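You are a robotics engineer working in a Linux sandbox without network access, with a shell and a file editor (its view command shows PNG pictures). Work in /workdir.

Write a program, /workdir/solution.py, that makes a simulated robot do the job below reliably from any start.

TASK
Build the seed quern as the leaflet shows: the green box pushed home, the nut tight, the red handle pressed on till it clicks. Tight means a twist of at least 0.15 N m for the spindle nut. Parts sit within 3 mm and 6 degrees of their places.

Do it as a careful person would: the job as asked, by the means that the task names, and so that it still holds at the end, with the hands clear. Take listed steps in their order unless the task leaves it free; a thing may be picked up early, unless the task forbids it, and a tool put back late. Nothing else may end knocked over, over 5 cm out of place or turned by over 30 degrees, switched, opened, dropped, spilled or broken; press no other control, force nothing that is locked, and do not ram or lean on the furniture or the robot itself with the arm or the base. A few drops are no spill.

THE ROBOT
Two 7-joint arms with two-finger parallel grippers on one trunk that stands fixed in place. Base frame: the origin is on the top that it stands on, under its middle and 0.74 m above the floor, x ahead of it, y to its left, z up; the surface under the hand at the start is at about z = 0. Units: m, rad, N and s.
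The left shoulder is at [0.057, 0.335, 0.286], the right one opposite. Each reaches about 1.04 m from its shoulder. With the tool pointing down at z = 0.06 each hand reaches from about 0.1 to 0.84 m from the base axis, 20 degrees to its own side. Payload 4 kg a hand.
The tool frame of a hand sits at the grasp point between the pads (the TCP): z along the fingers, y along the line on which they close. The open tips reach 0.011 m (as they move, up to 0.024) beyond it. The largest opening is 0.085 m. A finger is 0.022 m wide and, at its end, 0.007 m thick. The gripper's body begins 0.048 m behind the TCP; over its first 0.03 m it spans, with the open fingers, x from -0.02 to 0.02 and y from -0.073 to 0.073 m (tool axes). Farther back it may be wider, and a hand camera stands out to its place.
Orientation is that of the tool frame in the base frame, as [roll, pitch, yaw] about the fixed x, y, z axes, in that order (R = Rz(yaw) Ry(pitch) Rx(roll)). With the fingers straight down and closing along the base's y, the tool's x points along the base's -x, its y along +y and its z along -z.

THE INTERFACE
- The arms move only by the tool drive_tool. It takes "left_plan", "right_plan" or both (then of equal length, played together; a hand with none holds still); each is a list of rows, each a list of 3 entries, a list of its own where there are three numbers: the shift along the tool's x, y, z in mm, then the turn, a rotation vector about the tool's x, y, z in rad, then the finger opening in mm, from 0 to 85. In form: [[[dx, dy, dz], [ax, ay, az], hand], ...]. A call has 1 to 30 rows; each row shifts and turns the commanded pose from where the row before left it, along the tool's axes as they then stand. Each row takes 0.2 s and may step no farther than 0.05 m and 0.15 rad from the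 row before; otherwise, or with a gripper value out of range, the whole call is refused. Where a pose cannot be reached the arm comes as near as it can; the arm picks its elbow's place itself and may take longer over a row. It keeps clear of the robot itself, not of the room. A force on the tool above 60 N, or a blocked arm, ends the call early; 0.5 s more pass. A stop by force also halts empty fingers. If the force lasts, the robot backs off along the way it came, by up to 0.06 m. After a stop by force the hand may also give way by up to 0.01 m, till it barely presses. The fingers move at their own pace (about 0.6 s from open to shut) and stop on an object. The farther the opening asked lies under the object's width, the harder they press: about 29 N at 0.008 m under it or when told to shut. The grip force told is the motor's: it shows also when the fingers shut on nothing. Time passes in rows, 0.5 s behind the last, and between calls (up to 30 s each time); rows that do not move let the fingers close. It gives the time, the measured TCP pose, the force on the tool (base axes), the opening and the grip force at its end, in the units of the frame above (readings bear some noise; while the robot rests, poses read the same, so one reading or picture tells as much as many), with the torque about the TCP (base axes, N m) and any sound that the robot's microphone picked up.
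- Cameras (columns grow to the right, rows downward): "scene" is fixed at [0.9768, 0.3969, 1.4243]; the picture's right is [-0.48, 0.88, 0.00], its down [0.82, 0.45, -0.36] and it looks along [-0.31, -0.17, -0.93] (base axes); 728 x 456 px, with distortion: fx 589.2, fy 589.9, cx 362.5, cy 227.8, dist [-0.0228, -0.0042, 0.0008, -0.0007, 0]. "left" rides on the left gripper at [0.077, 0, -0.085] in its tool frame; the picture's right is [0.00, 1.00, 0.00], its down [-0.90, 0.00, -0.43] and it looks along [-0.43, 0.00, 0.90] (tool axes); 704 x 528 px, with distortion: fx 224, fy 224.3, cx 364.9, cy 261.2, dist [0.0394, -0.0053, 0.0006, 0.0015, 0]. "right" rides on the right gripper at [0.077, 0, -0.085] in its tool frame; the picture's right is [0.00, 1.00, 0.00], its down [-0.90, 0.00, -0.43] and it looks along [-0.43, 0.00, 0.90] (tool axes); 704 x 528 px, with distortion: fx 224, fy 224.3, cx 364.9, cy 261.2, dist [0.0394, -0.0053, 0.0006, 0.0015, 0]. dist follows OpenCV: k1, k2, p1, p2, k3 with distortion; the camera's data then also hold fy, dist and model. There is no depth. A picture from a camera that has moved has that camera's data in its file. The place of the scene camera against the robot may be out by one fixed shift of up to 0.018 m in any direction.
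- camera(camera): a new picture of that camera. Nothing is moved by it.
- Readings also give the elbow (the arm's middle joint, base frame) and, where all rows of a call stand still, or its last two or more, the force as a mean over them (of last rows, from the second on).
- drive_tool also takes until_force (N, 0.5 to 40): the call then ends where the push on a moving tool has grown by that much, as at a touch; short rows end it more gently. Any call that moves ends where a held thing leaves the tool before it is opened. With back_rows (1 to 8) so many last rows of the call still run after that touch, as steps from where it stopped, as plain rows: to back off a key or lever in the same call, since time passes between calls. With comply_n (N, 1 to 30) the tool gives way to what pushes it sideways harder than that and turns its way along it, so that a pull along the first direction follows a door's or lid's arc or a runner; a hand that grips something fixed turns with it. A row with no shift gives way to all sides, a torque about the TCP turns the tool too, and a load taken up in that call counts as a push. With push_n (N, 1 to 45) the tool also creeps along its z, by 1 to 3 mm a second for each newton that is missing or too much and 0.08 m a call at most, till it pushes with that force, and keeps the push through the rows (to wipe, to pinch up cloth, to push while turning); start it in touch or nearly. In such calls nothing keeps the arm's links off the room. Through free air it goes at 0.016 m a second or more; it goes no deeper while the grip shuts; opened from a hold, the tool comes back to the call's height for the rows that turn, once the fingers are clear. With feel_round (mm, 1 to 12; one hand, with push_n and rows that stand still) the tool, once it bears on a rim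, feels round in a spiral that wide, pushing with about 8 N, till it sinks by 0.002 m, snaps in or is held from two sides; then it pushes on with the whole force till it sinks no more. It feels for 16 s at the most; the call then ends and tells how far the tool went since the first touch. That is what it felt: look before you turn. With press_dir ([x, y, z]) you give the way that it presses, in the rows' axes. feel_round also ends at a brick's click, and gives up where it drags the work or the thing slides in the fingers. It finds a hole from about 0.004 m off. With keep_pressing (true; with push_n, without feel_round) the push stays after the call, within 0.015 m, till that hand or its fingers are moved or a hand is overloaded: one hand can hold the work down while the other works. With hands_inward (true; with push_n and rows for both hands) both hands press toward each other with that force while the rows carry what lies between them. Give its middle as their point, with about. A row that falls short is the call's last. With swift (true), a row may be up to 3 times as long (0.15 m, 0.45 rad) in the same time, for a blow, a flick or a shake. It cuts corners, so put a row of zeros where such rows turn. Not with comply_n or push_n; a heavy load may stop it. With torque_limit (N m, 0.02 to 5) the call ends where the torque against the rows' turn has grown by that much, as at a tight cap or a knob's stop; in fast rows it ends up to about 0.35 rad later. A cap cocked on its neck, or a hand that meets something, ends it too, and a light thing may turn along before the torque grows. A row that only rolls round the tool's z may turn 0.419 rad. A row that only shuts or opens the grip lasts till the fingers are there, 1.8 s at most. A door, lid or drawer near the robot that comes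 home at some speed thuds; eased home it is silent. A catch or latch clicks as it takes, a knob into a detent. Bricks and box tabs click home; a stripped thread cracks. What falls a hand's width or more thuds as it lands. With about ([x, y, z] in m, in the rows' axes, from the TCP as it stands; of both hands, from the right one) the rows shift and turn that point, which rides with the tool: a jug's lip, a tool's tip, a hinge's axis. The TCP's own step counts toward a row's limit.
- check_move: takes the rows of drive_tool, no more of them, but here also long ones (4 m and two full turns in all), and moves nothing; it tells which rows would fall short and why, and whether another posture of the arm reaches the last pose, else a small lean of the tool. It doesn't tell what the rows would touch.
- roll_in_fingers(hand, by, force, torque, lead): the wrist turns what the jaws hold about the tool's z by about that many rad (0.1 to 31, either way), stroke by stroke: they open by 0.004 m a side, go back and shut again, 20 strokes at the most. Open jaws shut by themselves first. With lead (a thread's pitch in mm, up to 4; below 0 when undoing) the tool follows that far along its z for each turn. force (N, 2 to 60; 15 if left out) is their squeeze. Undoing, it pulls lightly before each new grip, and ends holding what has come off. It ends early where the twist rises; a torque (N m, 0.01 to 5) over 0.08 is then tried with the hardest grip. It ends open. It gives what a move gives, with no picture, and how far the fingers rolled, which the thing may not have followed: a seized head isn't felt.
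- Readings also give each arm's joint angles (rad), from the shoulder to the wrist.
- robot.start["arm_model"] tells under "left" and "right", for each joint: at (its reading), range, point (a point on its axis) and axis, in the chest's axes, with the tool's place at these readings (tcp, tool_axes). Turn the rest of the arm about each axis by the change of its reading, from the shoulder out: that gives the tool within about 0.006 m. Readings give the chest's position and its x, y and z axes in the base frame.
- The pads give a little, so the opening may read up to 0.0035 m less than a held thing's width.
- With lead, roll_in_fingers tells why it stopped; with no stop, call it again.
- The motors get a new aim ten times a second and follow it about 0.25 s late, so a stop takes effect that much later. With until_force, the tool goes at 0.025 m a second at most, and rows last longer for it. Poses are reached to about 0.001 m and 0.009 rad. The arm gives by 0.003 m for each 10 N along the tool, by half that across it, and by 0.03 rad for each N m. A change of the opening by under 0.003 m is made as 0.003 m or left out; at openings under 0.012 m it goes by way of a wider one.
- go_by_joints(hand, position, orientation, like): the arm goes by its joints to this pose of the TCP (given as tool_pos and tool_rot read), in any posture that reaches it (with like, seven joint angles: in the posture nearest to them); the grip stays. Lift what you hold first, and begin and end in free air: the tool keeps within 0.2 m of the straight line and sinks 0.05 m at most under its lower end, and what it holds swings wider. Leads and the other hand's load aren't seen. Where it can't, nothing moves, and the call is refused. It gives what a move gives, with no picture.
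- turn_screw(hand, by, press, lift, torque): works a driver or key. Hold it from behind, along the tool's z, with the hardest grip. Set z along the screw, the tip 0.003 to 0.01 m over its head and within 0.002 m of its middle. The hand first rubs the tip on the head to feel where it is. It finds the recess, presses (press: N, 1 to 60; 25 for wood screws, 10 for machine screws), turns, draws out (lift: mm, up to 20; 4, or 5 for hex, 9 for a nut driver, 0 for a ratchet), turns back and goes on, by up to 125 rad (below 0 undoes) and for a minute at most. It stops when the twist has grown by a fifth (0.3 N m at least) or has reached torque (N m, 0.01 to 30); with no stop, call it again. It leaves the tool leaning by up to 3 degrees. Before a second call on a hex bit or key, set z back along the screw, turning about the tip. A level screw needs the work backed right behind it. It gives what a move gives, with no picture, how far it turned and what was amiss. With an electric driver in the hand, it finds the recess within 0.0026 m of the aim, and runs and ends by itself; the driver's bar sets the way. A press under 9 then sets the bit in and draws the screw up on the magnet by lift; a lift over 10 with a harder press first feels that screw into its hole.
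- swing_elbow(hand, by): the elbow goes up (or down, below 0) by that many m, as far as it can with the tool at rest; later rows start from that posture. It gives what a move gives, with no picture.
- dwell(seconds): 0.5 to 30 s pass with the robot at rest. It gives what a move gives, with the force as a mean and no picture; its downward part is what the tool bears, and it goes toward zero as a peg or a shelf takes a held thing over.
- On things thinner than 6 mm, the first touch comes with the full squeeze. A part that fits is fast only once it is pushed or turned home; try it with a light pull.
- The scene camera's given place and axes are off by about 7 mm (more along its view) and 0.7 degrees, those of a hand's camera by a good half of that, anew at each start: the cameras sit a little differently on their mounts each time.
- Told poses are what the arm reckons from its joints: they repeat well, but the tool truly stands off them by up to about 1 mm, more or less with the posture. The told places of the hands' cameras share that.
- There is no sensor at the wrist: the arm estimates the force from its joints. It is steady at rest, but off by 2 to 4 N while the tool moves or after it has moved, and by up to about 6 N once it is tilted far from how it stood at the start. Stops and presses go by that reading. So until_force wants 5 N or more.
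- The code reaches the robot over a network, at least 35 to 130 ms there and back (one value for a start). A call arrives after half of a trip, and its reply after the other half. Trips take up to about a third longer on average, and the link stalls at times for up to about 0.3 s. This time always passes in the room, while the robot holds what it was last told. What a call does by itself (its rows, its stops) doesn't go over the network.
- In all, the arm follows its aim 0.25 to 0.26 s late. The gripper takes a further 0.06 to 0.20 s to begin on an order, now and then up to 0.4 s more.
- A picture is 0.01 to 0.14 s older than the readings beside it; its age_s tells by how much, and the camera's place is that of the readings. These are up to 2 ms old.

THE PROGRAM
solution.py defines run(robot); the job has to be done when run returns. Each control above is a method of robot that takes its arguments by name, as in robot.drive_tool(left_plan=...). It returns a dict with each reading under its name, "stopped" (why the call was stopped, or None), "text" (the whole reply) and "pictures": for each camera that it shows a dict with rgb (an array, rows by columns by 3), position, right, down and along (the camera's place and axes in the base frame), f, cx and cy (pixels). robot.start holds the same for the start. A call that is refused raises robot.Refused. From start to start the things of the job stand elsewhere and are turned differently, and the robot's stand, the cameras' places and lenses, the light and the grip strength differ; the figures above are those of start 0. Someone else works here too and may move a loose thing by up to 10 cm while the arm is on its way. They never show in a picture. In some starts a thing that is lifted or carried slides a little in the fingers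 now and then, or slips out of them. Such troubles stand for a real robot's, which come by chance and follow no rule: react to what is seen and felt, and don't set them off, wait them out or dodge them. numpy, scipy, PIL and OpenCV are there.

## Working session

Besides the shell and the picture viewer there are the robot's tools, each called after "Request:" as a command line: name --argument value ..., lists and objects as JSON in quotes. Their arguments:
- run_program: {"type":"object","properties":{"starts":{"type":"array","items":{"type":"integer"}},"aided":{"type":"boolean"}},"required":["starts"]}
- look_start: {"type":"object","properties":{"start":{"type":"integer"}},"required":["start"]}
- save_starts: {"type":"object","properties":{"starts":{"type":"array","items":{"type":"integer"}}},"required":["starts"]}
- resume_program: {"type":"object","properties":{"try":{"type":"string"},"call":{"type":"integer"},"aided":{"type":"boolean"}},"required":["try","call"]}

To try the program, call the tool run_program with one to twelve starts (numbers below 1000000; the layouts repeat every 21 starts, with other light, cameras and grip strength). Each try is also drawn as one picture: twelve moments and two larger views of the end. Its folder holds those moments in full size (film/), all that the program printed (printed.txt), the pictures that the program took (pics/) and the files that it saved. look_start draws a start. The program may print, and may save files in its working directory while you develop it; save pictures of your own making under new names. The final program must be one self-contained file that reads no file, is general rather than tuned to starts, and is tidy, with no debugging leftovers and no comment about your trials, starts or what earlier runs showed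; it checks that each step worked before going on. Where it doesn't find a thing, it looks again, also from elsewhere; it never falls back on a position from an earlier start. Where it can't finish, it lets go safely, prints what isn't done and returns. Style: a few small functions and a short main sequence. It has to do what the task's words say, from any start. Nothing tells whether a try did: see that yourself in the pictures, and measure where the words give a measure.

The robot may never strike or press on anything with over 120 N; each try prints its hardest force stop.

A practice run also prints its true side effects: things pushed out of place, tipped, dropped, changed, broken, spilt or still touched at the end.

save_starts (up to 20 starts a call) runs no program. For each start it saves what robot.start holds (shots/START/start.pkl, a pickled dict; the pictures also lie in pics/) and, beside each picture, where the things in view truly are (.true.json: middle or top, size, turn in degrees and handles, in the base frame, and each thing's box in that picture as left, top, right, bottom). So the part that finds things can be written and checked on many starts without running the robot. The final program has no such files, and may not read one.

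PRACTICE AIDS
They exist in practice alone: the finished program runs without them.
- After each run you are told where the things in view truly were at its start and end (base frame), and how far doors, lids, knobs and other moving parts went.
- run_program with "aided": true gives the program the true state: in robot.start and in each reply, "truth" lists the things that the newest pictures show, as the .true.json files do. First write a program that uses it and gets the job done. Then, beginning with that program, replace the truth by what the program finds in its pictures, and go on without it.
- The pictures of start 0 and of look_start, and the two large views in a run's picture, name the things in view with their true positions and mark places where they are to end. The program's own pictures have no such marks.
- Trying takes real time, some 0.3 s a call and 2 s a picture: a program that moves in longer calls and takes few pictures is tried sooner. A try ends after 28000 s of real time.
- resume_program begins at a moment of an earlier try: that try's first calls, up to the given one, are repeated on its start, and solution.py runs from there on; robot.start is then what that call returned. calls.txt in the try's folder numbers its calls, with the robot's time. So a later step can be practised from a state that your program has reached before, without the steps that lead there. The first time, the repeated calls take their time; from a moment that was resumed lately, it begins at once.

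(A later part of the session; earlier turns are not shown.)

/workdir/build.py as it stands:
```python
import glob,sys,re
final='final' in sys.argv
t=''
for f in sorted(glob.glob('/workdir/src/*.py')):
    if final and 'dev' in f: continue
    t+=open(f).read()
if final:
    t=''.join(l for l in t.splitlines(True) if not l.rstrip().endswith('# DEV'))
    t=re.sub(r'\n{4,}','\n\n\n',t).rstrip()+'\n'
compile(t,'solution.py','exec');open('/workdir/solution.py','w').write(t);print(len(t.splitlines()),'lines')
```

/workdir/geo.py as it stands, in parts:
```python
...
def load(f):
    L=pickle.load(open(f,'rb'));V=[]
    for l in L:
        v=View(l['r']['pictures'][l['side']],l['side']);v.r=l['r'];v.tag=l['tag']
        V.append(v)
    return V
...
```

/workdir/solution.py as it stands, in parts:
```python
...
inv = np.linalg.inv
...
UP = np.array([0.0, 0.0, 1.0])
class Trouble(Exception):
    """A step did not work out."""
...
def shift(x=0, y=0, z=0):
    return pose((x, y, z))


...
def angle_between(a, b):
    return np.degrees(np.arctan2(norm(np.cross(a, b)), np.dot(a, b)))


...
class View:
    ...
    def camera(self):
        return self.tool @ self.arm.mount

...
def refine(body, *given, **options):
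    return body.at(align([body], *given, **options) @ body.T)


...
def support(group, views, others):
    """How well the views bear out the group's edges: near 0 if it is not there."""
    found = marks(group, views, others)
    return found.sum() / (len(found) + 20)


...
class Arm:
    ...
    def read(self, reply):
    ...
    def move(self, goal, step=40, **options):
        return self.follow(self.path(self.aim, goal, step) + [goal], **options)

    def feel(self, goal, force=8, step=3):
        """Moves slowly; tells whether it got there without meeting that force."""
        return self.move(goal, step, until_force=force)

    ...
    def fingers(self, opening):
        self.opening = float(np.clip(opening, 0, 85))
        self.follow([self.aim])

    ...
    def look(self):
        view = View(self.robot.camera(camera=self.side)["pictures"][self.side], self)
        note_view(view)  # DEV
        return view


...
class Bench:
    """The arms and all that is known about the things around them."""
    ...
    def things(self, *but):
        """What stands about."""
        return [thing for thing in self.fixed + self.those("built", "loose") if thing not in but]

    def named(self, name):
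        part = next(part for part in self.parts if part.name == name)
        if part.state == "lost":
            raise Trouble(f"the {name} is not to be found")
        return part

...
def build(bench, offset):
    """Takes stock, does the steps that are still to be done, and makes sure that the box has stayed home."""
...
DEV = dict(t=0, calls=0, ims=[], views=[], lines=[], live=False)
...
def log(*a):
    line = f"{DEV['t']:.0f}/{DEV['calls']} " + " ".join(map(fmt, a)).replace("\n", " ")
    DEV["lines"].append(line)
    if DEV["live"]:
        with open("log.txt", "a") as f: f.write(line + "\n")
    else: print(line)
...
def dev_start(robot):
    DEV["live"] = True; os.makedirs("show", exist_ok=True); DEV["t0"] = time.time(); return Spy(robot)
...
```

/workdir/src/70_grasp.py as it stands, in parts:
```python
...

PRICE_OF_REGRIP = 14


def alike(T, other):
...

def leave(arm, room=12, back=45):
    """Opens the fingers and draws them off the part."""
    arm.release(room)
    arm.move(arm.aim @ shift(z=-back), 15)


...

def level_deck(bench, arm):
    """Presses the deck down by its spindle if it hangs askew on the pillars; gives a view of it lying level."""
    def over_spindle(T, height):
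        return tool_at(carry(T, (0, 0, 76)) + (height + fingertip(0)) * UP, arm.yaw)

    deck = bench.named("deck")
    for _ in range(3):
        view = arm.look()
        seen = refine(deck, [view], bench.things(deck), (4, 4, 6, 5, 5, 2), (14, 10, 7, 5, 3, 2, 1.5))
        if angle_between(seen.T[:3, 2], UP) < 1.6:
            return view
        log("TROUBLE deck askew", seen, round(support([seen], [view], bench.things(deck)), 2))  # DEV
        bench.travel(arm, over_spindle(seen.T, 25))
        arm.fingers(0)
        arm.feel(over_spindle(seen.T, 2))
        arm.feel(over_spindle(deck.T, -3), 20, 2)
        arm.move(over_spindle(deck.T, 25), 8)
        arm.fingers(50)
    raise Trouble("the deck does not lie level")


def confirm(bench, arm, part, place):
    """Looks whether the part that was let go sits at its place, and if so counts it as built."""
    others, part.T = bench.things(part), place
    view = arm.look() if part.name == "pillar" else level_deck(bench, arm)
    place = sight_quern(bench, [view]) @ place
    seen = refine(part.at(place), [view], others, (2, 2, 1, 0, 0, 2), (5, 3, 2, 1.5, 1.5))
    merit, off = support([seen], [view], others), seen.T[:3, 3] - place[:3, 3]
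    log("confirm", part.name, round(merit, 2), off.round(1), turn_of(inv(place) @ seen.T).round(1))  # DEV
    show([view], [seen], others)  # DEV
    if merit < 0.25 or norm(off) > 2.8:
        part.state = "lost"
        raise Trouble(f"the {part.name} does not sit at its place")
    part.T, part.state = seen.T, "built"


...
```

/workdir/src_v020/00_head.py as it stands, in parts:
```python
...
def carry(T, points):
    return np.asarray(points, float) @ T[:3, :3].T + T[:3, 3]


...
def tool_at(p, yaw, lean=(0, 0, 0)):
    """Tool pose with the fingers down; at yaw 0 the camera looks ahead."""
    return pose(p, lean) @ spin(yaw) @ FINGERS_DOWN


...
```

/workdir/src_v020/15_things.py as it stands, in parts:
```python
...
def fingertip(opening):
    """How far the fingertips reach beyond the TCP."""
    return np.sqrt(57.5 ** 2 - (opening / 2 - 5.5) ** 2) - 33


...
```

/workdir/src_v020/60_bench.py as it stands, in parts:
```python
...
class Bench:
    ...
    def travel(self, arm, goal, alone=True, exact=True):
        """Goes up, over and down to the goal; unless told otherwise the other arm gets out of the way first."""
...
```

View /workdir/runs/022_start66/film.png

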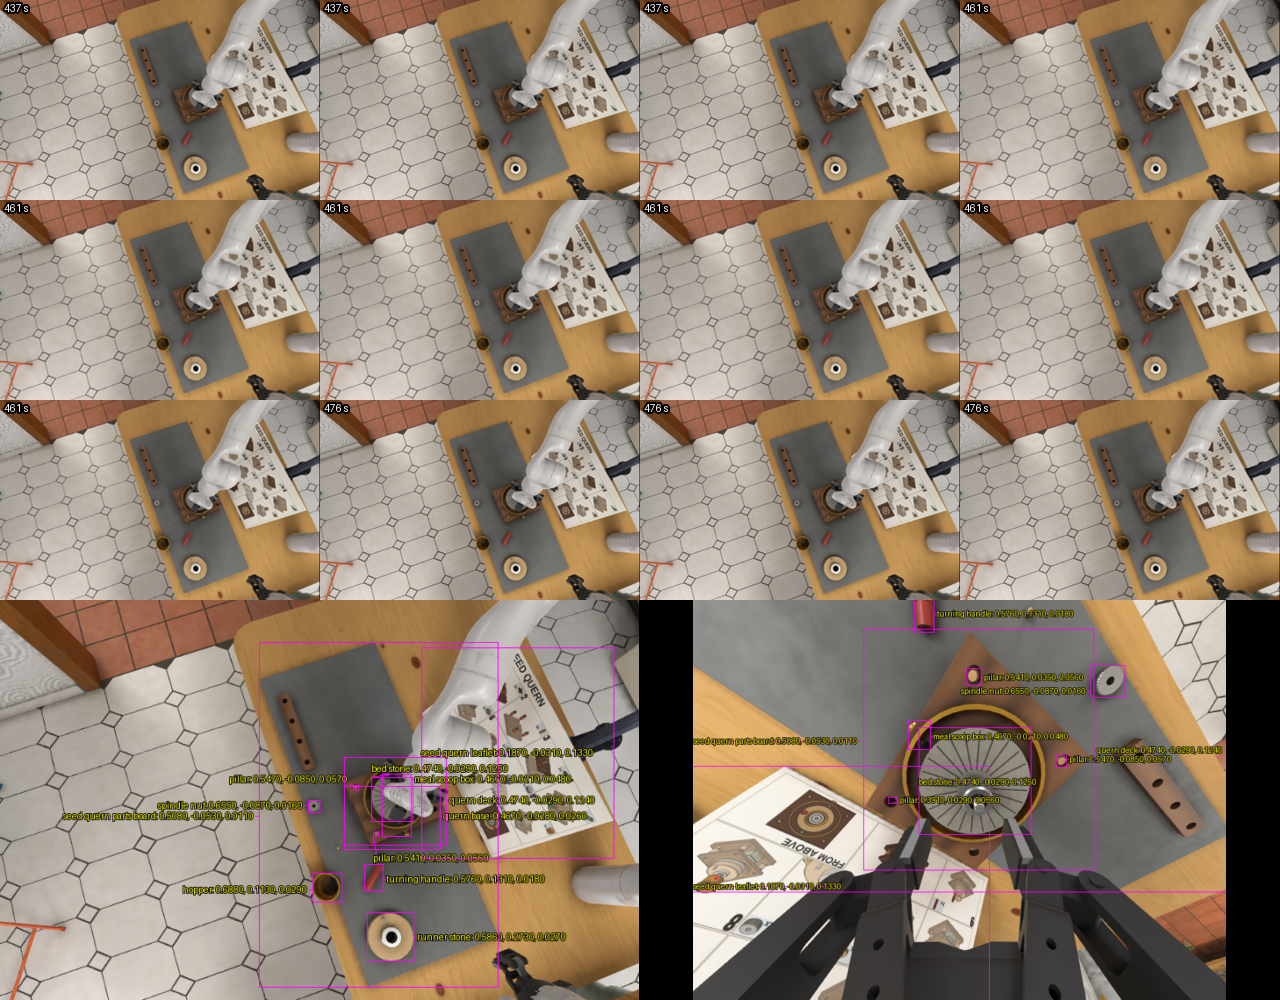

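```bash
cd /workdir && python3 - <<'E'
import re
s=open('src/70_grasp.py').read()
a=s.index('def level_deck'); b=s.index('def confirm')
s=s[:a]+'''def level_deck(bench, arm):
    """Leads a deck that hangs askew on the pillars back by the part just let go; gives a view of it lying level."""
    deck, above = bench.named("deck"), arm.aim
    for _ in range(4):
        view = arm.look()
        seen = refine(deck, [view], bench.things(deck), (4, 4, 6, 5, 5, 2), (14, 10, 7, 5, 3, 2, 1.5))
        if angle_between(seen.T[:3, 2], UP) < 1.6:
            return view
        log("TROUBLE deck askew", seen, round(support([seen], [view], bench.things(deck)), 2))  # DEV
        arm.move(seen.T @ inv(deck.T) @ above, 8)
        arm.feel(arm.aim @ shift(z=BACK_OFF))
        arm.fingers(arm.width - 10)
        arm.feel(shift(*(deck.T - seen.T)[:2, 3]) @ arm.aim, 15, 1)
        arm.feel(above @ shift(z=BACK_OFF), 15, 1)
        leave(arm)
    raise Trouble("the deck does not lie level")


'''+s[b:]
s=s.replace('PRICE_OF_REGRIP = 14\n','PRICE_OF_REGRIP = 14\nBACK_OFF = 45\n').replace('def leave(arm, room=12, back=45):','def leave(arm, room=12, back=BACK_OFF):')
open('src/70_grasp.py','w').write(s)
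E
cat > mktest.py <<'E'
import pickle, sys, os
d,call,side=sys.argv[1],int(sys.argv[2]),sys.argv[3]
os.system('python3 build.py')
P=pickle.load(open(f'/workdir/runs/{d}/views.pkl','rb'))
r=[x for x in P['views'] if x['call']==call][0]
src=open('/workdir/solution.py').read()
src+=f'''
THINGS={[(k,T.tolist()) for k,T in r['things']]!r}
MOUNT={r['mount'].tolist()!r}
def run(robot):
    pic=robot.camera(camera="{side}")["pictures"]["{side}"]
    robot.start["pictures"]={{"left":pic,"right":pic}}
    robot=dev_start(robot); bench=Bench(robot); DEV["bench"]=bench
    arm=bench.arms[{int(side=="right")}]; arm.mount=np.array(MOUNT); arm.opening=38.0; arm.width=26
    for k,T in THINGS:
        free=[p for p in bench.parts if p.name==k and p.T is None]
        if free:
            free[0].T=np.array(T); free[0].state="built" if k in("base","pillar","deck","box") else "loose"
    try: confirm(bench,arm,bench.named("bed stone"),bench.named("deck").T@shift(z=12))
    except Trouble as t: print(t)
    finally: print(*DEV["lines"],sep="\\n")
'''
open('/workdir/solution.py','w').write(src)
E
python3 mktest.py 020_start66 223 right
```

```text
1828 lines
```

Request:
resume_program --try "020_start66" --call 222

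```text
start 66: the program ran to its end; ended at 499 s after 33 calls; force stops 0; side effects: none; picture: runs/023_start66/film.png
truly, at the start (base frame, m): quern base middle [0.467, -0.028, 0.026], turned -178.0 degrees; pillar middle [0.69, -0.317, 0.036], turned 66.0 degrees; pillar middle [0.586, -0.402, 0.045], turned -45.0 degrees; pillar middle [0.707, -0.379, 0.012], turned -66.0 degrees; pillar middle [0.481, -0.416, 0.045], turned -36.0 degrees; meal scoop box middle [0.45, 0.106, 0.026], turned 90.0 degrees; quern deck middle [0.49, -0.243, 0.047], turned 94.0 degrees; bed stone middle [0.432, 0.273, 0.036], turned -91.0 degrees; runner stone middle [0.586, 0.273, 0.027], turned -86.0 degrees; hopper middle [0.688, 0.113, 0.029], turned 18.0 degrees; spindle nut middle [0.655, -0.087, 0.016], turned 100.0 degrees; turning handle middle [0.576, 0.131, 0.018], turned 130.0 degrees; seed quern parts board middle [0.508, -0.053, 0.011], turned 90.0 degrees; seed quern leaflet middle [0.187, -0.031, 0.133], turned 93.0 degrees
truly, at the end (base frame, m): quern base middle [0.467, -0.028, 0.026], turned -178.0 degrees; pillar middle [0.394, -0.09, 0.056], turned 119.0 degrees; pillar middle [0.545, -0.084, 0.056], turned -13.0 degrees; pillar middle [0.54, 0.036, 0.056], turned 130.0 degrees; pillar middle [0.39, 0.03, 0.056], turned 18.0 degrees; meal scoop box middle [0.467, -0.021, 0.048], turned -178.0 degrees; quern deck middle [0.471, -0.027, 0.124], turned -177.0 degrees; bed stone middle [0.471, -0.027, 0.125], turned -97.0 degrees; runner stone middle [0.586, 0.273, 0.027], turned -86.0 degrees; hopper middle [0.688, 0.113, 0.029], turned 18.0 degrees; spindle nut middle [0.655, -0.087, 0.016], turned 100.0 degrees; turning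 handle middle [0.576, 0.131, 0.018], turned 130.0 degrees; seed quern parts board middle [0.508, -0.053, 0.011], turned 90.0 degrees; sponge middle [0.365, 0.605, 0.156]; seed quern leaflet middle [0.187, -0.031, 0.133], turned 93.0 degrees; coffee bean beaker middle [0.51, 0.7, 0.18], turned -90.0 degrees
the deck does not lie level
0/1 TROUBLE deck askew <deck [471.4, -28.9, 86.1] yaw -176.4 tilt 3.9> 0.74
457/6 short right None [1.7,-0.4,-5.6] [-0.2,0.1,-0.1] [0.367, 0.677, -0.466, 1.496, 0.328, 1.054, -0.185]
460/8 short right None [-1.8,0.5,6.1] [0.0,0.0,-0.0] [0.358, 0.627, -0.478, 1.445, 0.3, 1.15, -0.161]
460/9 TROUBLE deck askew <deck [469.1, -27.0, 86.1] yaw -176.8 tilt 4.0> 0.76
469/14 short right None [2.1,-0.2,-5.2] [-0.2,0.3,0.2] [0.374, 0.672, -0.45, 1.499, 0.318, 1.049, -0.182]
473/16 short right None [-2.1,-0.2,5.5] [0.4,-0.2,-0.5] [0.361, 0.627, -0.468, 1.442, 0.286, 1.152, -0.147]
473/17 TROUBLE deck askew <deck [469.0, -26.8, 86.2] yaw -176.7 tilt 3.9> 0.76
483/22 short right None [2.1,0.0,-5.4] [-0.1,0.5,0.2] [0.377, 0.668, -0.44, 1.504, 0.309, 1.04, -0.173]
486/24 short right None [-1.9,-0.2,5.4] [0.1,-0.4,-0.3] [0.37, 0.623, -0.454, 1.445, 0.281, 1.148, -0.143]
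486/25 TROUBLE deck askew <deck [468.9, -26.6, 86.4] yaw -176.6 tilt 4.0> 0.77
496/30 short right None [2.6,-0.2,-5.7] [-0.1,0.5,-0.0] [0.384, 0.667, -0.429, 1.503, 0.3, 1.04, -0.162]
499/32 short right None [-2.5,0.1,5.7] [0.1,-0.6,0.0] [0.377, 0.623, -0.442, 1.44, 0.271, 1.154, -0.138]
```

```bash
cd /workdir && python3 - <<'E'
s=open('src/70_grasp.py').read()
a=s.index('def level_deck'); b=s.index('def confirm')
s=s[:a]+'''def level_deck(bench, arm):
    """Lifts a deck that hangs askew on the pillars by its spindle and sets it on anew; gives a view of it lying level."""
    deck = bench.named("deck")
    pinch = tool_at(carry(deck.T, (0, 0, 67 + fingertip(8))), arm.yaw)
    for _ in range(4):
        view = arm.look()
        seen = refine(deck, [view], bench.things(deck), (4, 4, 6, 5, 5, 2), (14, 10, 7, 5, 3, 2, 1.5))
        if angle_between(seen.T[:3, 2], UP) < 1.6:
            return view
        log("TROUBLE deck askew", seen, round(support([seen], [view], bench.things(deck)), 2))  # DEV
        askew, arm.opening = seen.T @ inv(deck.T) @ pinch, 46
        bench.travel(arm, askew @ shift(z=-25))
        if not arm.feel(askew):
            break
        arm.fingers(0)
        arm.move(shift(z=15) @ pinch, 2)
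        arm.feel(shift(z=-1) @ pinch, 15, 2)
        arm.fingers(46)
        arm.move(shift(z=25) @ pinch, 8)
    raise Trouble("the deck does not lie level")


'''+s[b:]
s=s.replace('BACK_OFF = 45\n','').replace('back=BACK_OFF','back=45')
open('src/70_grasp.py','w').write(s)
E
python3 mktest.py 020_start66 223 right
```

```text
1831 lines
```

Request:
resume_program --try "020_start66" --call 222

```text
start 66: the program ran to its end; ended at 459 s after 10 calls; force stops 0; side effects: none; picture: runs/024_start66/film.png
truly, at the start (base frame, m): quern base middle [0.467, -0.028, 0.026], turned -178.0 degrees; pillar middle [0.69, -0.317, 0.036], turned 66.0 degrees; pillar middle [0.586, -0.402, 0.045], turned -45.0 degrees; pillar middle [0.707, -0.379, 0.012], turned -66.0 degrees; pillar middle [0.481, -0.416, 0.045], turned -36.0 degrees; meal scoop box middle [0.45, 0.106, 0.026], turned 90.0 degrees; quern deck middle [0.49, -0.243, 0.047], turned 94.0 degrees; bed stone middle [0.432, 0.273, 0.036], turned -91.0 degrees; runner stone middle [0.586, 0.273, 0.027], turned -86.0 degrees; hopper middle [0.688, 0.113, 0.029], turned 18.0 degrees; spindle nut middle [0.655, -0.087, 0.016], turned 100.0 degrees; turning handle middle [0.576, 0.131, 0.018], turned 130.0 degrees; seed quern parts board middle [0.508, -0.053, 0.011], turned 90.0 degrees; seed quern leaflet middle [0.187, -0.031, 0.133], turned 93.0 degrees
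truly, at the end (base frame, m): quern base middle [0.467, -0.028, 0.026], turned -178.0 degrees; pillar middle [0.394, -0.09, 0.056], turned 120.0 degrees; pillar middle [0.544, -0.085, 0.056], turned -13.0 degrees; pillar middle [0.54, 0.035, 0.056], turned 131.0 degrees; pillar middle [0.39, 0.03, 0.056], turned 18.0 degrees; meal scoop box middle [0.467, -0.021, 0.048], turned -178.0 degrees; quern deck middle [0.467, -0.027, 0.119], turned -179.0 degrees; bed stone middle [0.467, -0.028, 0.12], turned -100.0 degrees; runner stone middle [0.586, 0.273, 0.027], turned -86.0 degrees; hopper middle [0.688, 0.113, 0.029], turned 18.0 degrees; spindle nut middle [0.655, -0.087, 0.016], turned 100.0 degrees; turning handle middle [0.576, 0.131, 0.018], turned 130.0 degrees; seed quern parts board middle [0.508, -0.053, 0.011], turned 90.0 degrees; sponge middle [0.365, 0.605, 0.156]; seed quern leaflet middle [0.187, -0.031, 0.133], turned 93.0 degrees; coffee bean beaker middle [0.51, 0.7, 0.18], turned -90.0 degrees
0/1 TROUBLE deck askew <deck [471.4, -28.9, 86.1] yaw -176.4 tilt 3.9> 0.74
459/9 quern 0.78 [0.3,-0.5,0.3] -0.78
459/9 confirm bed stone 0.65 [-0.5,-0.3,0.6] [-0.0,-0.0,0.0]
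```

```bash
cd /workdir && python3 mktest.py 020_start70 231 left
```

```text
1831 lines
```

Request:
resume_program --try "020_start70" --call 230

```text
start 70: the program ran to its end; ended at 456 s after 10 calls; force stops 0; side effects: none; picture: runs/025_start70/film.png
truly, at the start (base frame, m): quern base middle [0.452, -0.007, 0.026], turned 89.0 degrees; pillar middle [0.325, 0.033, 0.045], turned -94.0 degrees; pillar middle [0.614, 0.031, 0.045], turned 77.0 degrees; pillar middle [0.588, -0.475, 0.011], turned 170.0 degrees; pillar middle [0.636, -0.407, 0.045], turned -91.0 degrees; meal scoop box middle [0.417, 0.154, 0.026], turned 89.0 degrees; quern deck middle [0.435, -0.277, 0.047], turned 133.0 degrees; bed stone middle [0.357, 0.359, 0.036], turned 24.0 degrees; runner stone middle [0.512, 0.324, 0.027], turned 103.0 degrees; hopper middle [0.61, 0.148, 0.031], turned -156.0 degrees; spindle nut middle [0.31, -0.025, 0.016], turned -81.0 degrees; turning handle middle [0.627, -0.025, 0.018], turned -152.0 degrees; seed quern parts board middle [0.472, -0.007, 0.011], turned 89.0 degrees; seed quern leaflet middle [0.164, 0.045, 0.133], turned 91.0 degrees
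truly, at the end (base frame, m): quern base middle [0.452, -0.007, 0.026], turned 90.0 degrees; pillar middle [0.393, 0.068, 0.056], turned -72.0 degrees; pillar middle [0.392, -0.081, 0.056], turned 74.0 degrees; pillar middle [0.513, 0.068, 0.056], turned 14.0 degrees; pillar middle [0.512, -0.082, 0.056], turned -45.0 degrees; meal scoop box middle [0.459, -0.007, 0.048], turned 90.0 degrees; quern deck middle [0.453, -0.006, 0.119], turned 90.0 degrees; bed stone middle [0.452, -0.006, 0.12], turned -13.0 degrees; runner stone middle [0.512, 0.324, 0.027], turned 103.0 degrees; hopper middle [0.61, 0.148, 0.031], turned -156.0 degrees; spindle nut middle [0.31, -0.025, 0.016], turned -81.0 degrees; turning handle middle [0.48, -0.188, 0.018], turned -150.0 degrees; seed quern parts board middle [0.472, -0.007, 0.011], turned 89.0 degrees; seed quern leaflet middle [0.164, 0.045, 0.133], turned 91.0 degrees
0/1 TROUBLE deck askew <deck [451.9, -7.6, 86.9] yaw 88.9 tilt 4.0> 0.77
455/9 quern 0.76 [-0.3,-0.5,0.1] 0.32
455/9 confirm bed stone 0.66 [-0.5,0.2,0.5] [0.0,-0.0,0.0]
```

```bash
cd /workdir && python3 build.py && tail -5 solution.py && rm -rf src_v026 && cp -r src src_v026 && timeout 500 python3 dry.py 3 12 2>&1 | tail -8; df -h /workdir | tail -1
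```

```text
1831 lines
                                              lost=[(t.name, None if t.T is None else t.T.copy()) for t in bench.those("lost")]))
_run = run
def run(robot):
    try: _run(robot)
    finally: dev_end()
The quern is built.
== 3 t 549 cpu 22 tw 131 parked ['bed'] []
The quern is built.
== 12 t 529 cpu 24 tw 130 parked ['handle'] []
/dev/vda        252G  5.7G   76G   7% /
```

Request:
run_program --starts '[100,101,102,103,104,105,106,107,108,109,110,111]'

```text
start 100: the program ran to its end; ended at 870 s after 376 calls; force stops 0; side effects: none; picture: runs/026_start100/film.png
truly, at the start (base frame, m): quern base middle [0.49, -0.053, 0.026], turned 90.0 degrees; pillar middle [0.664, -0.234, 0.045], turned 112.0 degrees; pillar middle [0.686, -0.385, 0.036], turned 101.0 degrees; pillar middle [0.597, -0.462, 0.045], turned -48.0 degrees; pillar middle [0.402, -0.179, 0.045], turned 128.0 degrees; meal scoop box middle [0.455, 0.108, 0.026], turned 90.0 degrees; quern deck middle [0.459, -0.393, 0.047], turned 5.0 degrees; bed stone middle [0.409, 0.248, 0.036], turned 164.0 degrees; runner stone middle [0.565, 0.311, 0.027], turned 124.0 degrees; hopper middle [0.694, 0.067, 0.028], turned -66.0 degrees; spindle nut middle [0.626, -0.05, 0.016], turned 57.0 degrees; turning handle middle [0.664, 0.202, 0.018], turned 102.0 degrees; seed quern parts board middle [0.51, -0.053, 0.011], turned 90.0 degrees; seed quern leaflet middle [0.191, 0.018, 0.133], turned 81.0 degrees
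truly, at the end (base frame, m): quern base middle [0.49, -0.052, 0.026], turned 90.0 degrees; pillar middle [0.431, 0.023, 0.056], turned 148.0 degrees; pillar middle [0.55, -0.128, 0.056], turned 126.0 degrees; pillar middle [0.551, 0.023, 0.056], turned 9.0 degrees; pillar middle [0.43, -0.126, 0.056], turned 128.0 degrees; meal scoop box middle [0.497, -0.053, 0.048], turned 90.0 degrees; quern deck middle [0.491, -0.052, 0.119], turned 90.0 degrees; bed stone middle [0.491, -0.052, 0.119], turned 134.0 degrees; runner stone middle [0.491, -0.052, 0.129], turned 90.0 degrees; hopper middle [0.492, -0.052, 0.153], turned -107.0 degrees; spindle nut middle [0.491, -0.052, 0.152], turned 142.0 degrees; turning handle middle [0.491, -0.007, 0.165], turned -123.0 degrees; sponge middle [0.365, 0.605, 0.156]; seed quern parts board middle [0.51, -0.053, 0.011], turned 90.0 degrees
Trouble: the runner has been moved
The quern is built.
420/219 TROUBLE the runner has been moved

start 101: the program ran to its end; ended at 814 s after 333 calls; force stops 0; side effects: none; picture: runs/026_start101/film.png
truly, at the start (base frame, m): quern base middle [0.513, 0.018, 0.026], turned -91.0 degrees; pillar middle [0.57, -0.157, 0.045], turned 142.0 degrees; pillar middle [0.592, -0.215, 0.045], turned 75.0 degrees; pillar middle [0.685, -0.024, 0.036], turned -138.0 degrees; pillar middle [0.669, -0.412, 0.011], turned 4.0 degrees; meal scoop box middle [0.45, 0.212, 0.026], turned 90.0 degrees; quern deck middle [0.45, -0.234, 0.047], turned -98.0 degrees; bed stone middle [0.393, 0.355, 0.036], turned -148.0 degrees; runner stone middle [0.577, 0.419, 0.027], turned 39.0 degrees; hopper middle [0.599, 0.205, 0.031], turned 71.0 degrees; spindle nut middle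 [0.672, -0.069, 0.016], turned -173.0 degrees; turning handle middle [0.364, 0.088, 0.018], turned 169.0 degrees; seed quern parts board middle [0.508, 0.052, 0.011], turned 90.0 degrees; seed quern leaflet middle [0.194, 0.039, 0.133], turned 86.0 degrees
truly, at the end (base frame, m): quern base middle [0.513, 0.018, 0.026], turned -91.0 degrees; pillar middle [0.572, -0.058, 0.056], turned 154.0 degrees; pillar middle [0.455, 0.095, 0.056], turned 106.0 degrees; pillar middle [0.452, -0.055, 0.056], turned -127.0 degrees; pillar middle [0.575, 0.092, 0.056], turned -133.0 degrees; meal scoop box middle [0.506, 0.019, 0.048], turned -91.0 degrees; quern deck middle [0.514, 0.019, 0.119], turned -91.0 degrees; bed stone middle [0.514, 0.019, 0.119], turned 169.0 degrees; runner stone middle [0.513, 0.019, 0.129], turned -92.0 degrees; hopper middle [0.514, 0.019, 0.153], turned 48.0 degrees; spindle nut middle [0.514, 0.019, 0.152], turned -77.0 degrees; turning handle middle [0.512, -0.026, 0.165], turned -155.0 degrees; coffee bean beaker middle [0.51, 0.8, 0.18], turned -90.0 degrees; seed quern parts board middle [0.508, 0.052, 0.011], turned 90.0 degrees
The quern is built.

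start 102: the program ran to its end; ended at 755 s after 318 calls; force stops 0; side effects: none; picture: runs/026_start102/film.png
truly, at the start (base frame, m): quern base middle [0.44, 0.095, 0.026], turned 90.0 degrees; pillar middle [0.601, 0.054, 0.045], turned 22.0 degrees; pillar middle [0.637, -0.1, 0.036], turned -4.0 degrees; pillar middle [0.587, 0.103, 0.045], turned -104.0 degrees; pillar middle [0.542, -0.072, 0.045], turned 125.0 degrees; meal scoop box middle [0.376, 0.246, 0.026], turned 90.0 degrees; quern deck middle [0.392, -0.242, 0.047], turned 110.0 degrees; bed stone middle [0.337, 0.403, 0.036], turned 130.0 degrees; runner stone middle [0.544, 0.432, 0.027], turned -177.0 degrees; hopper middle [0.615, 0.272, 0.031], turned -139.0 degrees; spindle nut middle [0.317, 0.135, 0.016], turned 126.0 degrees; turning handle middle [0.617, 0.196, 0.018], turned -136.0 degrees; seed quern parts board middle [0.46, 0.095, 0.011], turned 90.0 degrees; seed quern leaflet middle [0.166, 0.015, 0.133], turned 89.0 degrees
truly, at the end (base frame, m): quern base middle [0.44, 0.096, 0.026], turned 91.0 degrees; pillar middle [0.38, 0.021, 0.056], turned 10.0 degrees; pillar middle [0.499, 0.172, 0.056], turned 28.0 degrees; pillar middle [0.379, 0.171, 0.056], turned -104.0 degrees; pillar middle [0.5, 0.021, 0.056], turned 139.0 degrees; meal scoop box middle [0.447, 0.096, 0.048], turned 91.0 degrees; quern deck middle [0.44, 0.097, 0.119], turned 90.0 degrees; bed stone middle [0.44, 0.097, 0.119], turned 70.0 degrees; runner stone middle [0.44, 0.098, 0.129], turned 90.0 degrees; hopper middle [0.441, 0.098, 0.153], turned -169.0 degrees; spindle nut middle [0.44, 0.097, 0.152], turned 143.0 degrees; turning handle middle [0.44, 0.143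, 0.165], turned -105.0 degrees; seed quern parts board middle [0.46, 0.095, 0.011], turned 90.0 degrees
The quern is built.

start 103: the program ran to its end; ended at 788 s after 326 calls; force stops 0; side effects: none; picture: runs/026_start103/film.png
truly, at the start (base frame, m): quern base middle [0.496, -0.051, 0.026], turned 89.0 degrees; pillar middle [0.69, -0.385, 0.036], turned -40.0 degrees; pillar middle [0.649, -0.457, 0.045], turned 66.0 degrees; pillar middle [0.394, -0.177, 0.045], turned 8.0 degrees; pillar middle [0.588, -0.247, 0.045], turned -56.0 degrees; meal scoop box middle [0.462, 0.11, 0.026], turned 89.0 degrees; quern deck middle [0.444, -0.38, 0.047], turned -109.0 degrees; bed stone middle [0.396, 0.269, 0.036], turned 12.0 degrees; runner stone middle [0.585, 0.316, 0.027], turned 113.0 degrees; hopper middle [0.655, 0.11, 0.031], turned -46.0 degrees; spindle nut middle [0.677, -0.139, 0.016], turned -59.0 degrees; turning handle middle [0.677, -0.052, 0.018], turned 48.0 degrees; seed quern parts board middle [0.516, -0.051, 0.011], turned 89.0 degrees; seed quern leaflet middle [0.196, -0.037, 0.133], turned 83.0 degrees
truly, at the end (base frame, m): quern base middle [0.496, -0.051, 0.026], turned 89.0 degrees; pillar middle [0.555, -0.127, 0.056], turned -7.0 degrees; pillar middle [0.558, 0.023, 0.056], turned 126.0 degrees; pillar middle [0.435, -0.124, 0.056], turned 18.0 degrees; pillar middle [0.438, 0.026, 0.056], turned -29.0 degrees; meal scoop box middle [0.503, -0.051, 0.048], turned 89.0 degrees; quern deck middle [0.497, -0.05, 0.119], turned -91.0 degrees; bed stone middle [0.497, -0.05, 0.119], turned -30.0 degrees; runner stone middle [0.497, -0.049, 0.129], turned 89.0 degrees; hopper middle [0.498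, -0.049, 0.153], turned -77.0 degrees; spindle nut middle [0.497, -0.05, 0.152], turned 32.0 degrees; turning handle middle [0.498, -0.004, 0.165], turned 122.0 degrees; sponge middle [0.365, 0.605, 0.156]; coffee bean beaker middle [0.51, 0.7, 0.18], turned -90.0 degrees; seed quern parts board middle [0.516, -0.051, 0.011], turned 89.0 degrees
The quern is built.

start 104: the program ran to its end; ended at 839 s after 360 calls; force stops 0; side effects: none; picture: runs/026_start104/film.png
truly, at the start (base frame, m): quern base middle [0.477, 0.035, 0.026], turned 92.0 degrees; pillar middle [0.608, -0.045, 0.02], turned -147.0 degrees; pillar middle [0.674, -0.312, 0.045], turned -31.0 degrees; pillar middle [0.569, -0.269, 0.02], turned -91.0 degrees; pillar middle [0.558, -0.359, 0.045], turned 12.0 degrees; meal scoop box middle [0.453, 0.205, 0.026], turned 90.0 degrees; quern deck middle [0.423, -0.273, 0.047], turned -173.0 degrees; bed stone middle [0.366, 0.377, 0.036], turned -7.0 degrees; runner stone middle [0.53, 0.38, 0.027], turned 31.0 degrees; hopper middle [0.629, 0.208, 0.031], turned 56.0 degrees; spindle nut middle [0.351, -0.019, 0.016], turned -94.0 degrees; turning handle middle [0.601, -0.144, 0.018], turned -179.0 degrees; seed quern parts board middle [0.51, 0.045, 0.011], turned 90.0 degrees; seed quern leaflet middle [0.195, 0.034, 0.133], turned 89.0 degrees
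truly, at the end (base frame, m): quern base middle [0.477, 0.035, 0.026], turned 92.0 degrees; pillar middle [0.419, -0.041, 0.056], turned -145.0 degrees; pillar middle [0.539, -0.037, 0.056], turned 7.0 degrees; pillar middle [0.415, 0.108, 0.056], turned -9.0 degrees; pillar middle [0.534, 0.112, 0.056], turned 57.0 degrees; meal scoop box middle [0.484, 0.035, 0.048], turned 92.0 degrees; quern deck middle [0.477, 0.035, 0.119], turned -88.0 degrees; bed stone middle [0.477, 0.036, 0.119], turned -52.0 degrees; runner stone middle [0.477, 0.036, 0.129], turned 92.0 degrees; hopper middle [0.478, 0.036, 0.153], turned 26.0 degrees; spindle nut middle [0.477, 0.035, 0.152], turned -25.0 degrees; turning handle middle [0.476, 0.081, 0.165], turned -147.0 degrees; sponge middle [0.365, 0.705, 0.156]; coffee bean beaker middle [0.51, 0.8, 0.18], turned -90.0 degrees; seed quern parts board middle [0.51, 0.045, 0.011], turned 90.0 degrees
The quern is built.

start 105: the program ran to its end; ended at 949 s after 413 calls; force stops 0; side effects: none; picture: runs/026_start105/film.png
truly, at the start (base frame, m): quern base middle [0.483, 0.117, 0.026], turned 89.0 degrees; pillar middle [0.579, -0.281, 0.045], turned -55.0 degrees; pillar middle [0.495, -0.262, 0.045], turned 1.0 degrees; pillar middle [0.679, -0.066, 0.045], turned -71.0 degrees; pillar middle [0.644, -0.28, 0.045], turned 98.0 degrees; meal scoop box middle [0.47, 0.266, 0.026], turned 89.0 degrees; quern deck middle [0.482, -0.125, 0.047], turned 156.0 degrees; bed stone middle [0.376, 0.472, 0.036], turned -136.0 degrees; runner stone middle [0.562, 0.447, 0.027], turned 105.0 degrees; hopper middle [0.634, 0.275, 0.031], turned -32.0 degrees; spindle nut middle [0.649, 0.016,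 0.016], turned 32.0 degrees; turning handle middle [0.37, 0.142, 0.018], turned 63.0 degrees; seed quern leaflet middle [0.188, 0.022, 0.133], turned 93.0 degrees; seed quern parts board middle [0.517, 0.114, 0.011], turned 89.0 degrees
truly, at the end (base frame, m): quern base middle [0.472, 0.122, 0.026], turned 97.0 degrees; pillar middle [0.403, 0.189, 0.056], turned 17.0 degrees; pillar middle [0.541, 0.055, 0.056], turned 46.0 degrees; pillar middle [0.422, 0.04, 0.056], turned -37.0 degrees; pillar middle [0.523, 0.204, 0.056], turned 112.0 degrees; meal scoop box middle [0.479, 0.123, 0.048], turned 97.0 degrees; quern deck middle [0.472, 0.122, 0.119], turned 97.0 degrees; bed stone middle [0.472, 0.122, 0.119], turned 174.0 degrees; runner stone middle [0.471, 0.121, 0.129], turned 97.0 degrees; hopper middle [0.471, 0.121, 0.153], turned -61.0 degrees; spindle nut middle [0.472, 0.122, 0.152], turned 147.0 degrees; turning handle middle [0.466, 0.166, 0.165], turned -143.0 degrees; seed quern parts board middle [0.517, 0.114, 0.011], turned 89.0 degrees; sponge middle [0.365, 0.755, 0.156]
Trouble: the quern is not where it was
The quern is built.
354/184 SLID
381/199 TROUBLE the quern is not where it was
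508/248 SLID

start 106: the program ran to its end; ended at 764 s after 323 calls; force stops 0; side effects: none; picture: runs/026_start106/film.png
truly, at the start (base frame, m): quern base middle [0.497, -0.009, 0.026], turned 91.0 degrees; pillar middle [0.624, -0.044, 0.045], turned -145.0 degrees; pillar middle [0.681, -0.383, 0.045], turned -10.0 degrees; pillar middle [0.627, -0.087, 0.045], turned 80.0 degrees; pillar middle [0.601, -0.326, 0.045], turned -142.0 degrees; meal scoop box middle [0.457, 0.15, 0.026], turned 91.0 degrees; quern deck middle [0.45, -0.295, 0.047], turned 90.0 degrees; bed stone middle [0.393, 0.299, 0.036], turned 3.0 degrees; runner stone middle [0.57, 0.369, 0.027], turned -41.0 degrees; hopper middle [0.636, 0.196, 0.031], turned -140.0 degrees; spindle nut middle [0.678, -0.058, 0.016], turned -134.0 degrees; turning handle middle [0.623, 0.122, 0.018], turned -80.0 degrees; seed quern leaflet middle [0.203, 0.042, 0.133], turned 93.0 degrees; seed quern parts board middle [0.517, -0.008, 0.011], turned 91.0 degrees
truly, at the end (base frame, m): quern base middle [0.497, -0.009, 0.026], turned 91.0 degrees; pillar middle [0.436, 0.066, 0.056], turned -145.0 degrees; pillar middle [0.556, 0.068, 0.056], turned 43.0 degrees; pillar middle [0.439, -0.084, 0.056], turned 84.0 degrees; pillar middle [0.559, -0.082, 0.056], turned -112.0 degrees; meal scoop box middle [0.504, -0.008, 0.048], turned 91.0 degrees; quern deck middle [0.499, -0.008, 0.119], turned 91.0 degrees; bed stone middle [0.499, -0.008, 0.119], turned -26.0 degrees; runner stone middle [0.498, -0.008, 0.129], turned 83.0 degrees; hopper middle [0.499, -0.009, 0.153], turned -169.0 degrees; spindle nut middle [0.499, -0.008, 0.152], turned -45.0 degrees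; turning handle middle [0.504, 0.036, 0.165], turned -127.0 degrees; sponge middle [0.365, 0.655, 0.156]; coffee bean beaker middle [0.51, 0.75, 0.18], turned -90.0 degrees
The quern is built.
272/134 SLID

start 107: the program ran to its end; ended at 850 s after 368 calls; force stops 0; side effects: none; picture: runs/026_start107/film.png
truly, at the start (base frame, m): quern base middle [0.49, 0.014, 0.026], turned 90.0 degrees; pillar middle [0.475, -0.348, 0.045], turned 20.0 degrees; pillar middle [0.378, -0.092, 0.045], turned -127.0 degrees; pillar middle [0.614, -0.398, 0.045], turned 3.0 degrees; pillar middle [0.536, -0.36, 0.045], turned -177.0 degrees; meal scoop box middle [0.435, 0.199, 0.026], turned -133.0 degrees; quern deck middle [0.457, -0.221, 0.047], turned 90.0 degrees; bed stone middle [0.417, 0.359, 0.036], turned 165.0 degrees; runner stone middle [0.563, 0.389, 0.027], turned 93.0 degrees; hopper middle [0.614, 0.18, 0.031], turned 90.0 degrees; spindle nut middle [0.685, -0.141, 0.014], turned -180.0 degrees; turning handle middle [0.381, -0.042, 0.018], turned 96.0 degrees; seed quern parts board middle [0.51, 0.014, 0.011], turned 90.0 degrees; seed quern leaflet middle [0.194, 0.028, 0.133], turned 93.0 degrees
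truly, at the end (base frame, m): quern base middle [0.49, 0.015, 0.026], turned 91.0 degrees; pillar middle [0.429, 0.089, 0.056], turned 69.0 degrees; pillar middle [0.43, -0.061, 0.056], turned -127.0 degrees; pillar middle [0.549, 0.091, 0.056], turned 58.0 degrees; pillar middle [0.551, -0.059, 0.056], turned -147.0 degrees; meal scoop box middle [0.497, 0.014, 0.048], turned 91.0 degrees; quern deck middle [0.49, 0.015, 0.119], turned 90.0 degrees; bed stone middle [0.49, 0.015, 0.119], turned 122.0 degrees; runner stone middle [0.49, 0.014, 0.129], turned 90.0 degrees; hopper middle [0.489, 0.014, 0.153], turned 59.0 degrees; spindle nut middle [0.49, 0.015, 0.152], turned -78.0 degrees; turning handle middle [0.489, 0.059, 0.165], turned -122.0 degrees; sponge middle [0.365, 0.655, 0.156]; coffee bean beaker middle [0.51, 0.75, 0.18], turned -90.0 degrees
The quern is built.

start 108: the program ran to its end; ended at 920 s after 387 calls; force stops 0; side effects: none; picture: runs/026_start108/film.png
truly, at the start (base frame, m): quern base middle [0.467, -0.028, 0.026], turned -178.0 degrees; pillar middle [0.69, -0.317, 0.036], turned 66.0 degrees; pillar middle [0.586, -0.402, 0.045], turned -45.0 degrees; pillar middle [0.707, -0.379, 0.012], turned -66.0 degrees; pillar middle [0.481, -0.416, 0.045], turned -36.0 degrees; meal scoop box middle [0.45, 0.106, 0.026], turned 90.0 degrees; quern deck middle [0.49, -0.243, 0.047], turned 94.0 degrees; bed stone middle [0.432, 0.273, 0.036], turned -91.0 degrees; runner stone middle [0.586, 0.273, 0.027], turned -86.0 degrees; hopper middle [0.688, 0.113, 0.029], turned 18.0 degrees; spindle nut middle [0.655, -0.087, 0.016], turned 100.0 degrees; turning handle middle [0.576, 0.131, 0.018],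 turned 130.0 degrees; seed quern parts board middle [0.508, -0.053, 0.011], turned 90.0 degrees; seed quern leaflet middle [0.187, -0.031, 0.133], turned 93.0 degrees
truly, at the end (base frame, m): quern base middle [0.467, -0.028, 0.026], turned -178.0 degrees; pillar middle [0.395, -0.09, 0.056], turned 108.0 degrees; pillar middle [0.545, -0.085, 0.056], turned -15.0 degrees; pillar middle [0.54, 0.035, 0.056], turned 126.0 degrees; pillar middle [0.39, 0.03, 0.056], turned 33.0 degrees; meal scoop box middle [0.466, -0.021, 0.048], turned -178.0 degrees; quern deck middle [0.467, -0.027, 0.119], turned -178.0 degrees; bed stone middle [0.467, -0.027, 0.119], turned -120.0 degrees; runner stone middle [0.467, -0.028, 0.129], turned -178.0 degrees; hopper middle [0.467, -0.027, 0.153], turned -11.0 degrees; spindle nut middle [0.467, -0.027, 0.152], turned -163.0 degrees; turning handle middle [0.422, -0.029, 0.165], turned -149.0 degrees; sponge middle [0.365, 0.605, 0.156]; coffee bean beaker middle [0.51, 0.7, 0.18], turned -90.0 degrees; seed quern parts board middle [0.508, -0.053, 0.011], turned 90.0 degrees
Trouble: the base is not where it seemed to be
The quern is built.
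79/26 TROUBLE the base is not where it seemed to be

start 109: the program ran to its end; ended at 814 s after 339 calls; force stops 0; side effects: none; picture: runs/026_start109/film.png
truly, at the start (base frame, m): quern base middle [0.489, -0.061, 0.026], turned 90.0 degrees; pillar middle [0.689, -0.231, 0.036], turned 99.0 degrees; pillar middle [0.689, -0.067, 0.036], turned 143.0 degrees; pillar middle [0.673, -0.185, 0.045], turned -168.0 degrees; pillar middle [0.578, -0.413, 0.045], turned -4.0 degrees; meal scoop box middle [0.451, 0.098, 0.026], turned 90.0 degrees; quern deck middle [0.455, -0.296, 0.047], turned 90.0 degrees; bed stone middle [0.428, 0.315, 0.036], turned -99.0 degrees; runner stone middle [0.589, 0.267, 0.027], turned -71.0 degrees; hopper middle [0.593, 0.138, 0.031], turned 104.0 degrees; spindle nut middle [0.595, -0.22, 0.016], turned -168.0 degrees; turning handle middle [0.623, -0.053, 0.018], turned -104.0 degrees; seed quern parts board middle [0.509, -0.061, 0.011], turned 90.0 degrees; seed quern leaflet middle [0.195, 0.021, 0.133], turned 93.0 degrees
truly, at the end (base frame, m): quern base middle [0.489, -0.061, 0.026], turned 90.0 degrees; pillar middle [0.55, -0.136, 0.056], turned 106.0 degrees; pillar middle [0.43, -0.136, 0.056], turned 153.0 degrees; pillar middle [0.429, 0.013, 0.056], turned -140.0 degrees; pillar middle [0.549, 0.014, 0.056], turned 44.0 degrees; meal scoop box middle [0.496, -0.062, 0.048], turned 90.0 degrees; quern deck middle [0.49, -0.062, 0.119], turned 90.0 degrees; bed stone middle [0.49, -0.061, 0.119], turned -140.0 degrees; runner stone middle [0.49, -0.061, 0.129], turned 90.0 degrees; hopper middle [0.49, -0.061, 0.153], turned 74.0 degrees; spindle nut middle [0.49,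 -0.062, 0.152], turned -60.0 degrees; turning handle middle [0.49, -0.016, 0.165], turned 148.0 degrees; sponge middle [0.365, 0.605, 0.156]; coffee bean beaker middle [0.51, 0.7, 0.18], turned -90.0 degrees; seed quern parts board middle [0.509, -0.061, 0.011], turned 90.0 degrees
The quern is built.

start 110: the program ran to its end; ended at 785 s after 342 calls; force stops 0; side effects: none; picture: runs/026_start110/film.png
truly, at the start (base frame, m): quern base middle [0.487, 0.014, 0.026], turned -5.0 degrees; pillar middle [0.683, -0.217, 0.036], turned -27.0 degrees; pillar middle [0.649, -0.076, 0.045], turned -178.0 degrees; pillar middle [0.571, -0.195, 0.023], turned -95.0 degrees; pillar middle [0.664, -0.018, 0.045], turned -72.0 degrees; meal scoop box middle [0.421, 0.179, 0.026], turned -88.0 degrees; quern deck middle [0.449, -0.253, 0.047], turned -173.0 degrees; bed stone middle [0.379, 0.356, 0.036], turned 102.0 degrees; runner stone middle [0.57, 0.408, 0.027], turned -160.0 degrees; hopper middle [0.61, 0.272, 0.031], turned -25.0 degrees; spindle nut middle [0.682, 0.043, 0.014], turned 81.0 degrees; turning handle middle [0.634, 0.192, 0.018], turned 178.0 degrees; seed quern parts board middle [0.508, 0.034, 0.011], turned 89.0 degrees; seed quern leaflet middle [0.19, 0.036, 0.133], turned 87.0 degrees
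truly, at the end (base frame, m): quern base middle [0.488, 0.014, 0.026], turned -4.0 degrees; pillar middle [0.558, -0.051, 0.056], turned -13.0 degrees; pillar middle [0.418, 0.08, 0.056], turned -142.0 degrees; pillar middle [0.568, 0.068, 0.056], turned 67.0 degrees; pillar middle [0.409, -0.04, 0.056], turned -63.0 degrees; meal scoop box middle [0.487, 0.007, 0.048], turned -4.0 degrees; quern deck middle [0.488, 0.015, 0.119], turned 175.0 degrees; bed stone middle [0.488, 0.015, 0.119], turned 51.0 degrees; runner stone middle [0.488, 0.015, 0.129], turned -5.0 degrees; hopper middle [0.488, 0.014, 0.153], turned -63.0 degrees; spindle nut middle [0.488, 0.015, 0.152], turned 117.0 degrees; turning handle middle [0.533, 0.011, 0.165], turned -154.0 degrees; sponge middle [0.365, 0.705, 0.156]; coffee bean beaker middle [0.51, 0.8, 0.18], turned -90.0 degrees
The quern is built.

start 111: the program ran to its end; ended at 735 s after 313 calls; force stops 0; side effects: none; picture: runs/026_start111/film.png
truly, at the start (base frame, m): quern base middle [0.5, -0.062, 0.026], turned 89.0 degrees; pillar middle [0.66, -0.02, 0.045], turned -132.0 degrees; pillar middle [0.609, -0.249, 0.045], turned -78.0 degrees; pillar middle [0.537, -0.387, 0.045], turned -160.0 degrees; pillar middle [0.552, -0.333, 0.045], turned -90.0 degrees; meal scoop box middle [0.466, 0.099, 0.026], turned 89.0 degrees; quern deck middle [0.411, -0.37, 0.047], turned -180.0 degrees; bed stone middle [0.429, 0.237, 0.036], turned -125.0 degrees; runner stone middle [0.583, 0.25, 0.027], turned 91.0 degrees; hopper middle [0.628, 0.101, 0.031], turned 89.0 degrees; spindle nut middle [0.457, -0.202, 0.016], turned -167.0 degrees; turning handle middle [0.69, -0.063, 0.018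], turned 60.0 degrees; seed quern parts board middle [0.52, -0.062, 0.011], turned 89.0 degrees; seed quern leaflet middle [0.189, -0.032, 0.133], turned 87.0 degrees
truly, at the end (base frame, m): quern base middle [0.5, -0.062, 0.026], turned 89.0 degrees; pillar middle [0.438, -0.135, 0.056], turned -134.0 degrees; pillar middle [0.442, 0.015, 0.056], turned -47.0 degrees; pillar middle [0.562, 0.012, 0.056], turned -119.0 degrees; pillar middle [0.558, -0.138, 0.056], turned -64.0 degrees; meal scoop box middle [0.507, -0.061, 0.048], turned 89.0 degrees; quern deck middle [0.5, -0.062, 0.119], turned -92.0 degrees; bed stone middle [0.5, -0.061, 0.119], turned -158.0 degrees; runner stone middle [0.5, -0.061, 0.129], turned 88.0 degrees; hopper middle [0.501, -0.062, 0.153], turned 69.0 degrees; spindle nut middle [0.5, -0.062, 0.152], turned -69.0 degrees; turning handle middle [0.502, -0.016, 0.165], turned 146.0 degrees; sponge middle [0.365, 0.605, 0.156]; seed quern parts board middle [0.52, -0.062, 0.011], turned 89.0 degrees
The quern is built.
```

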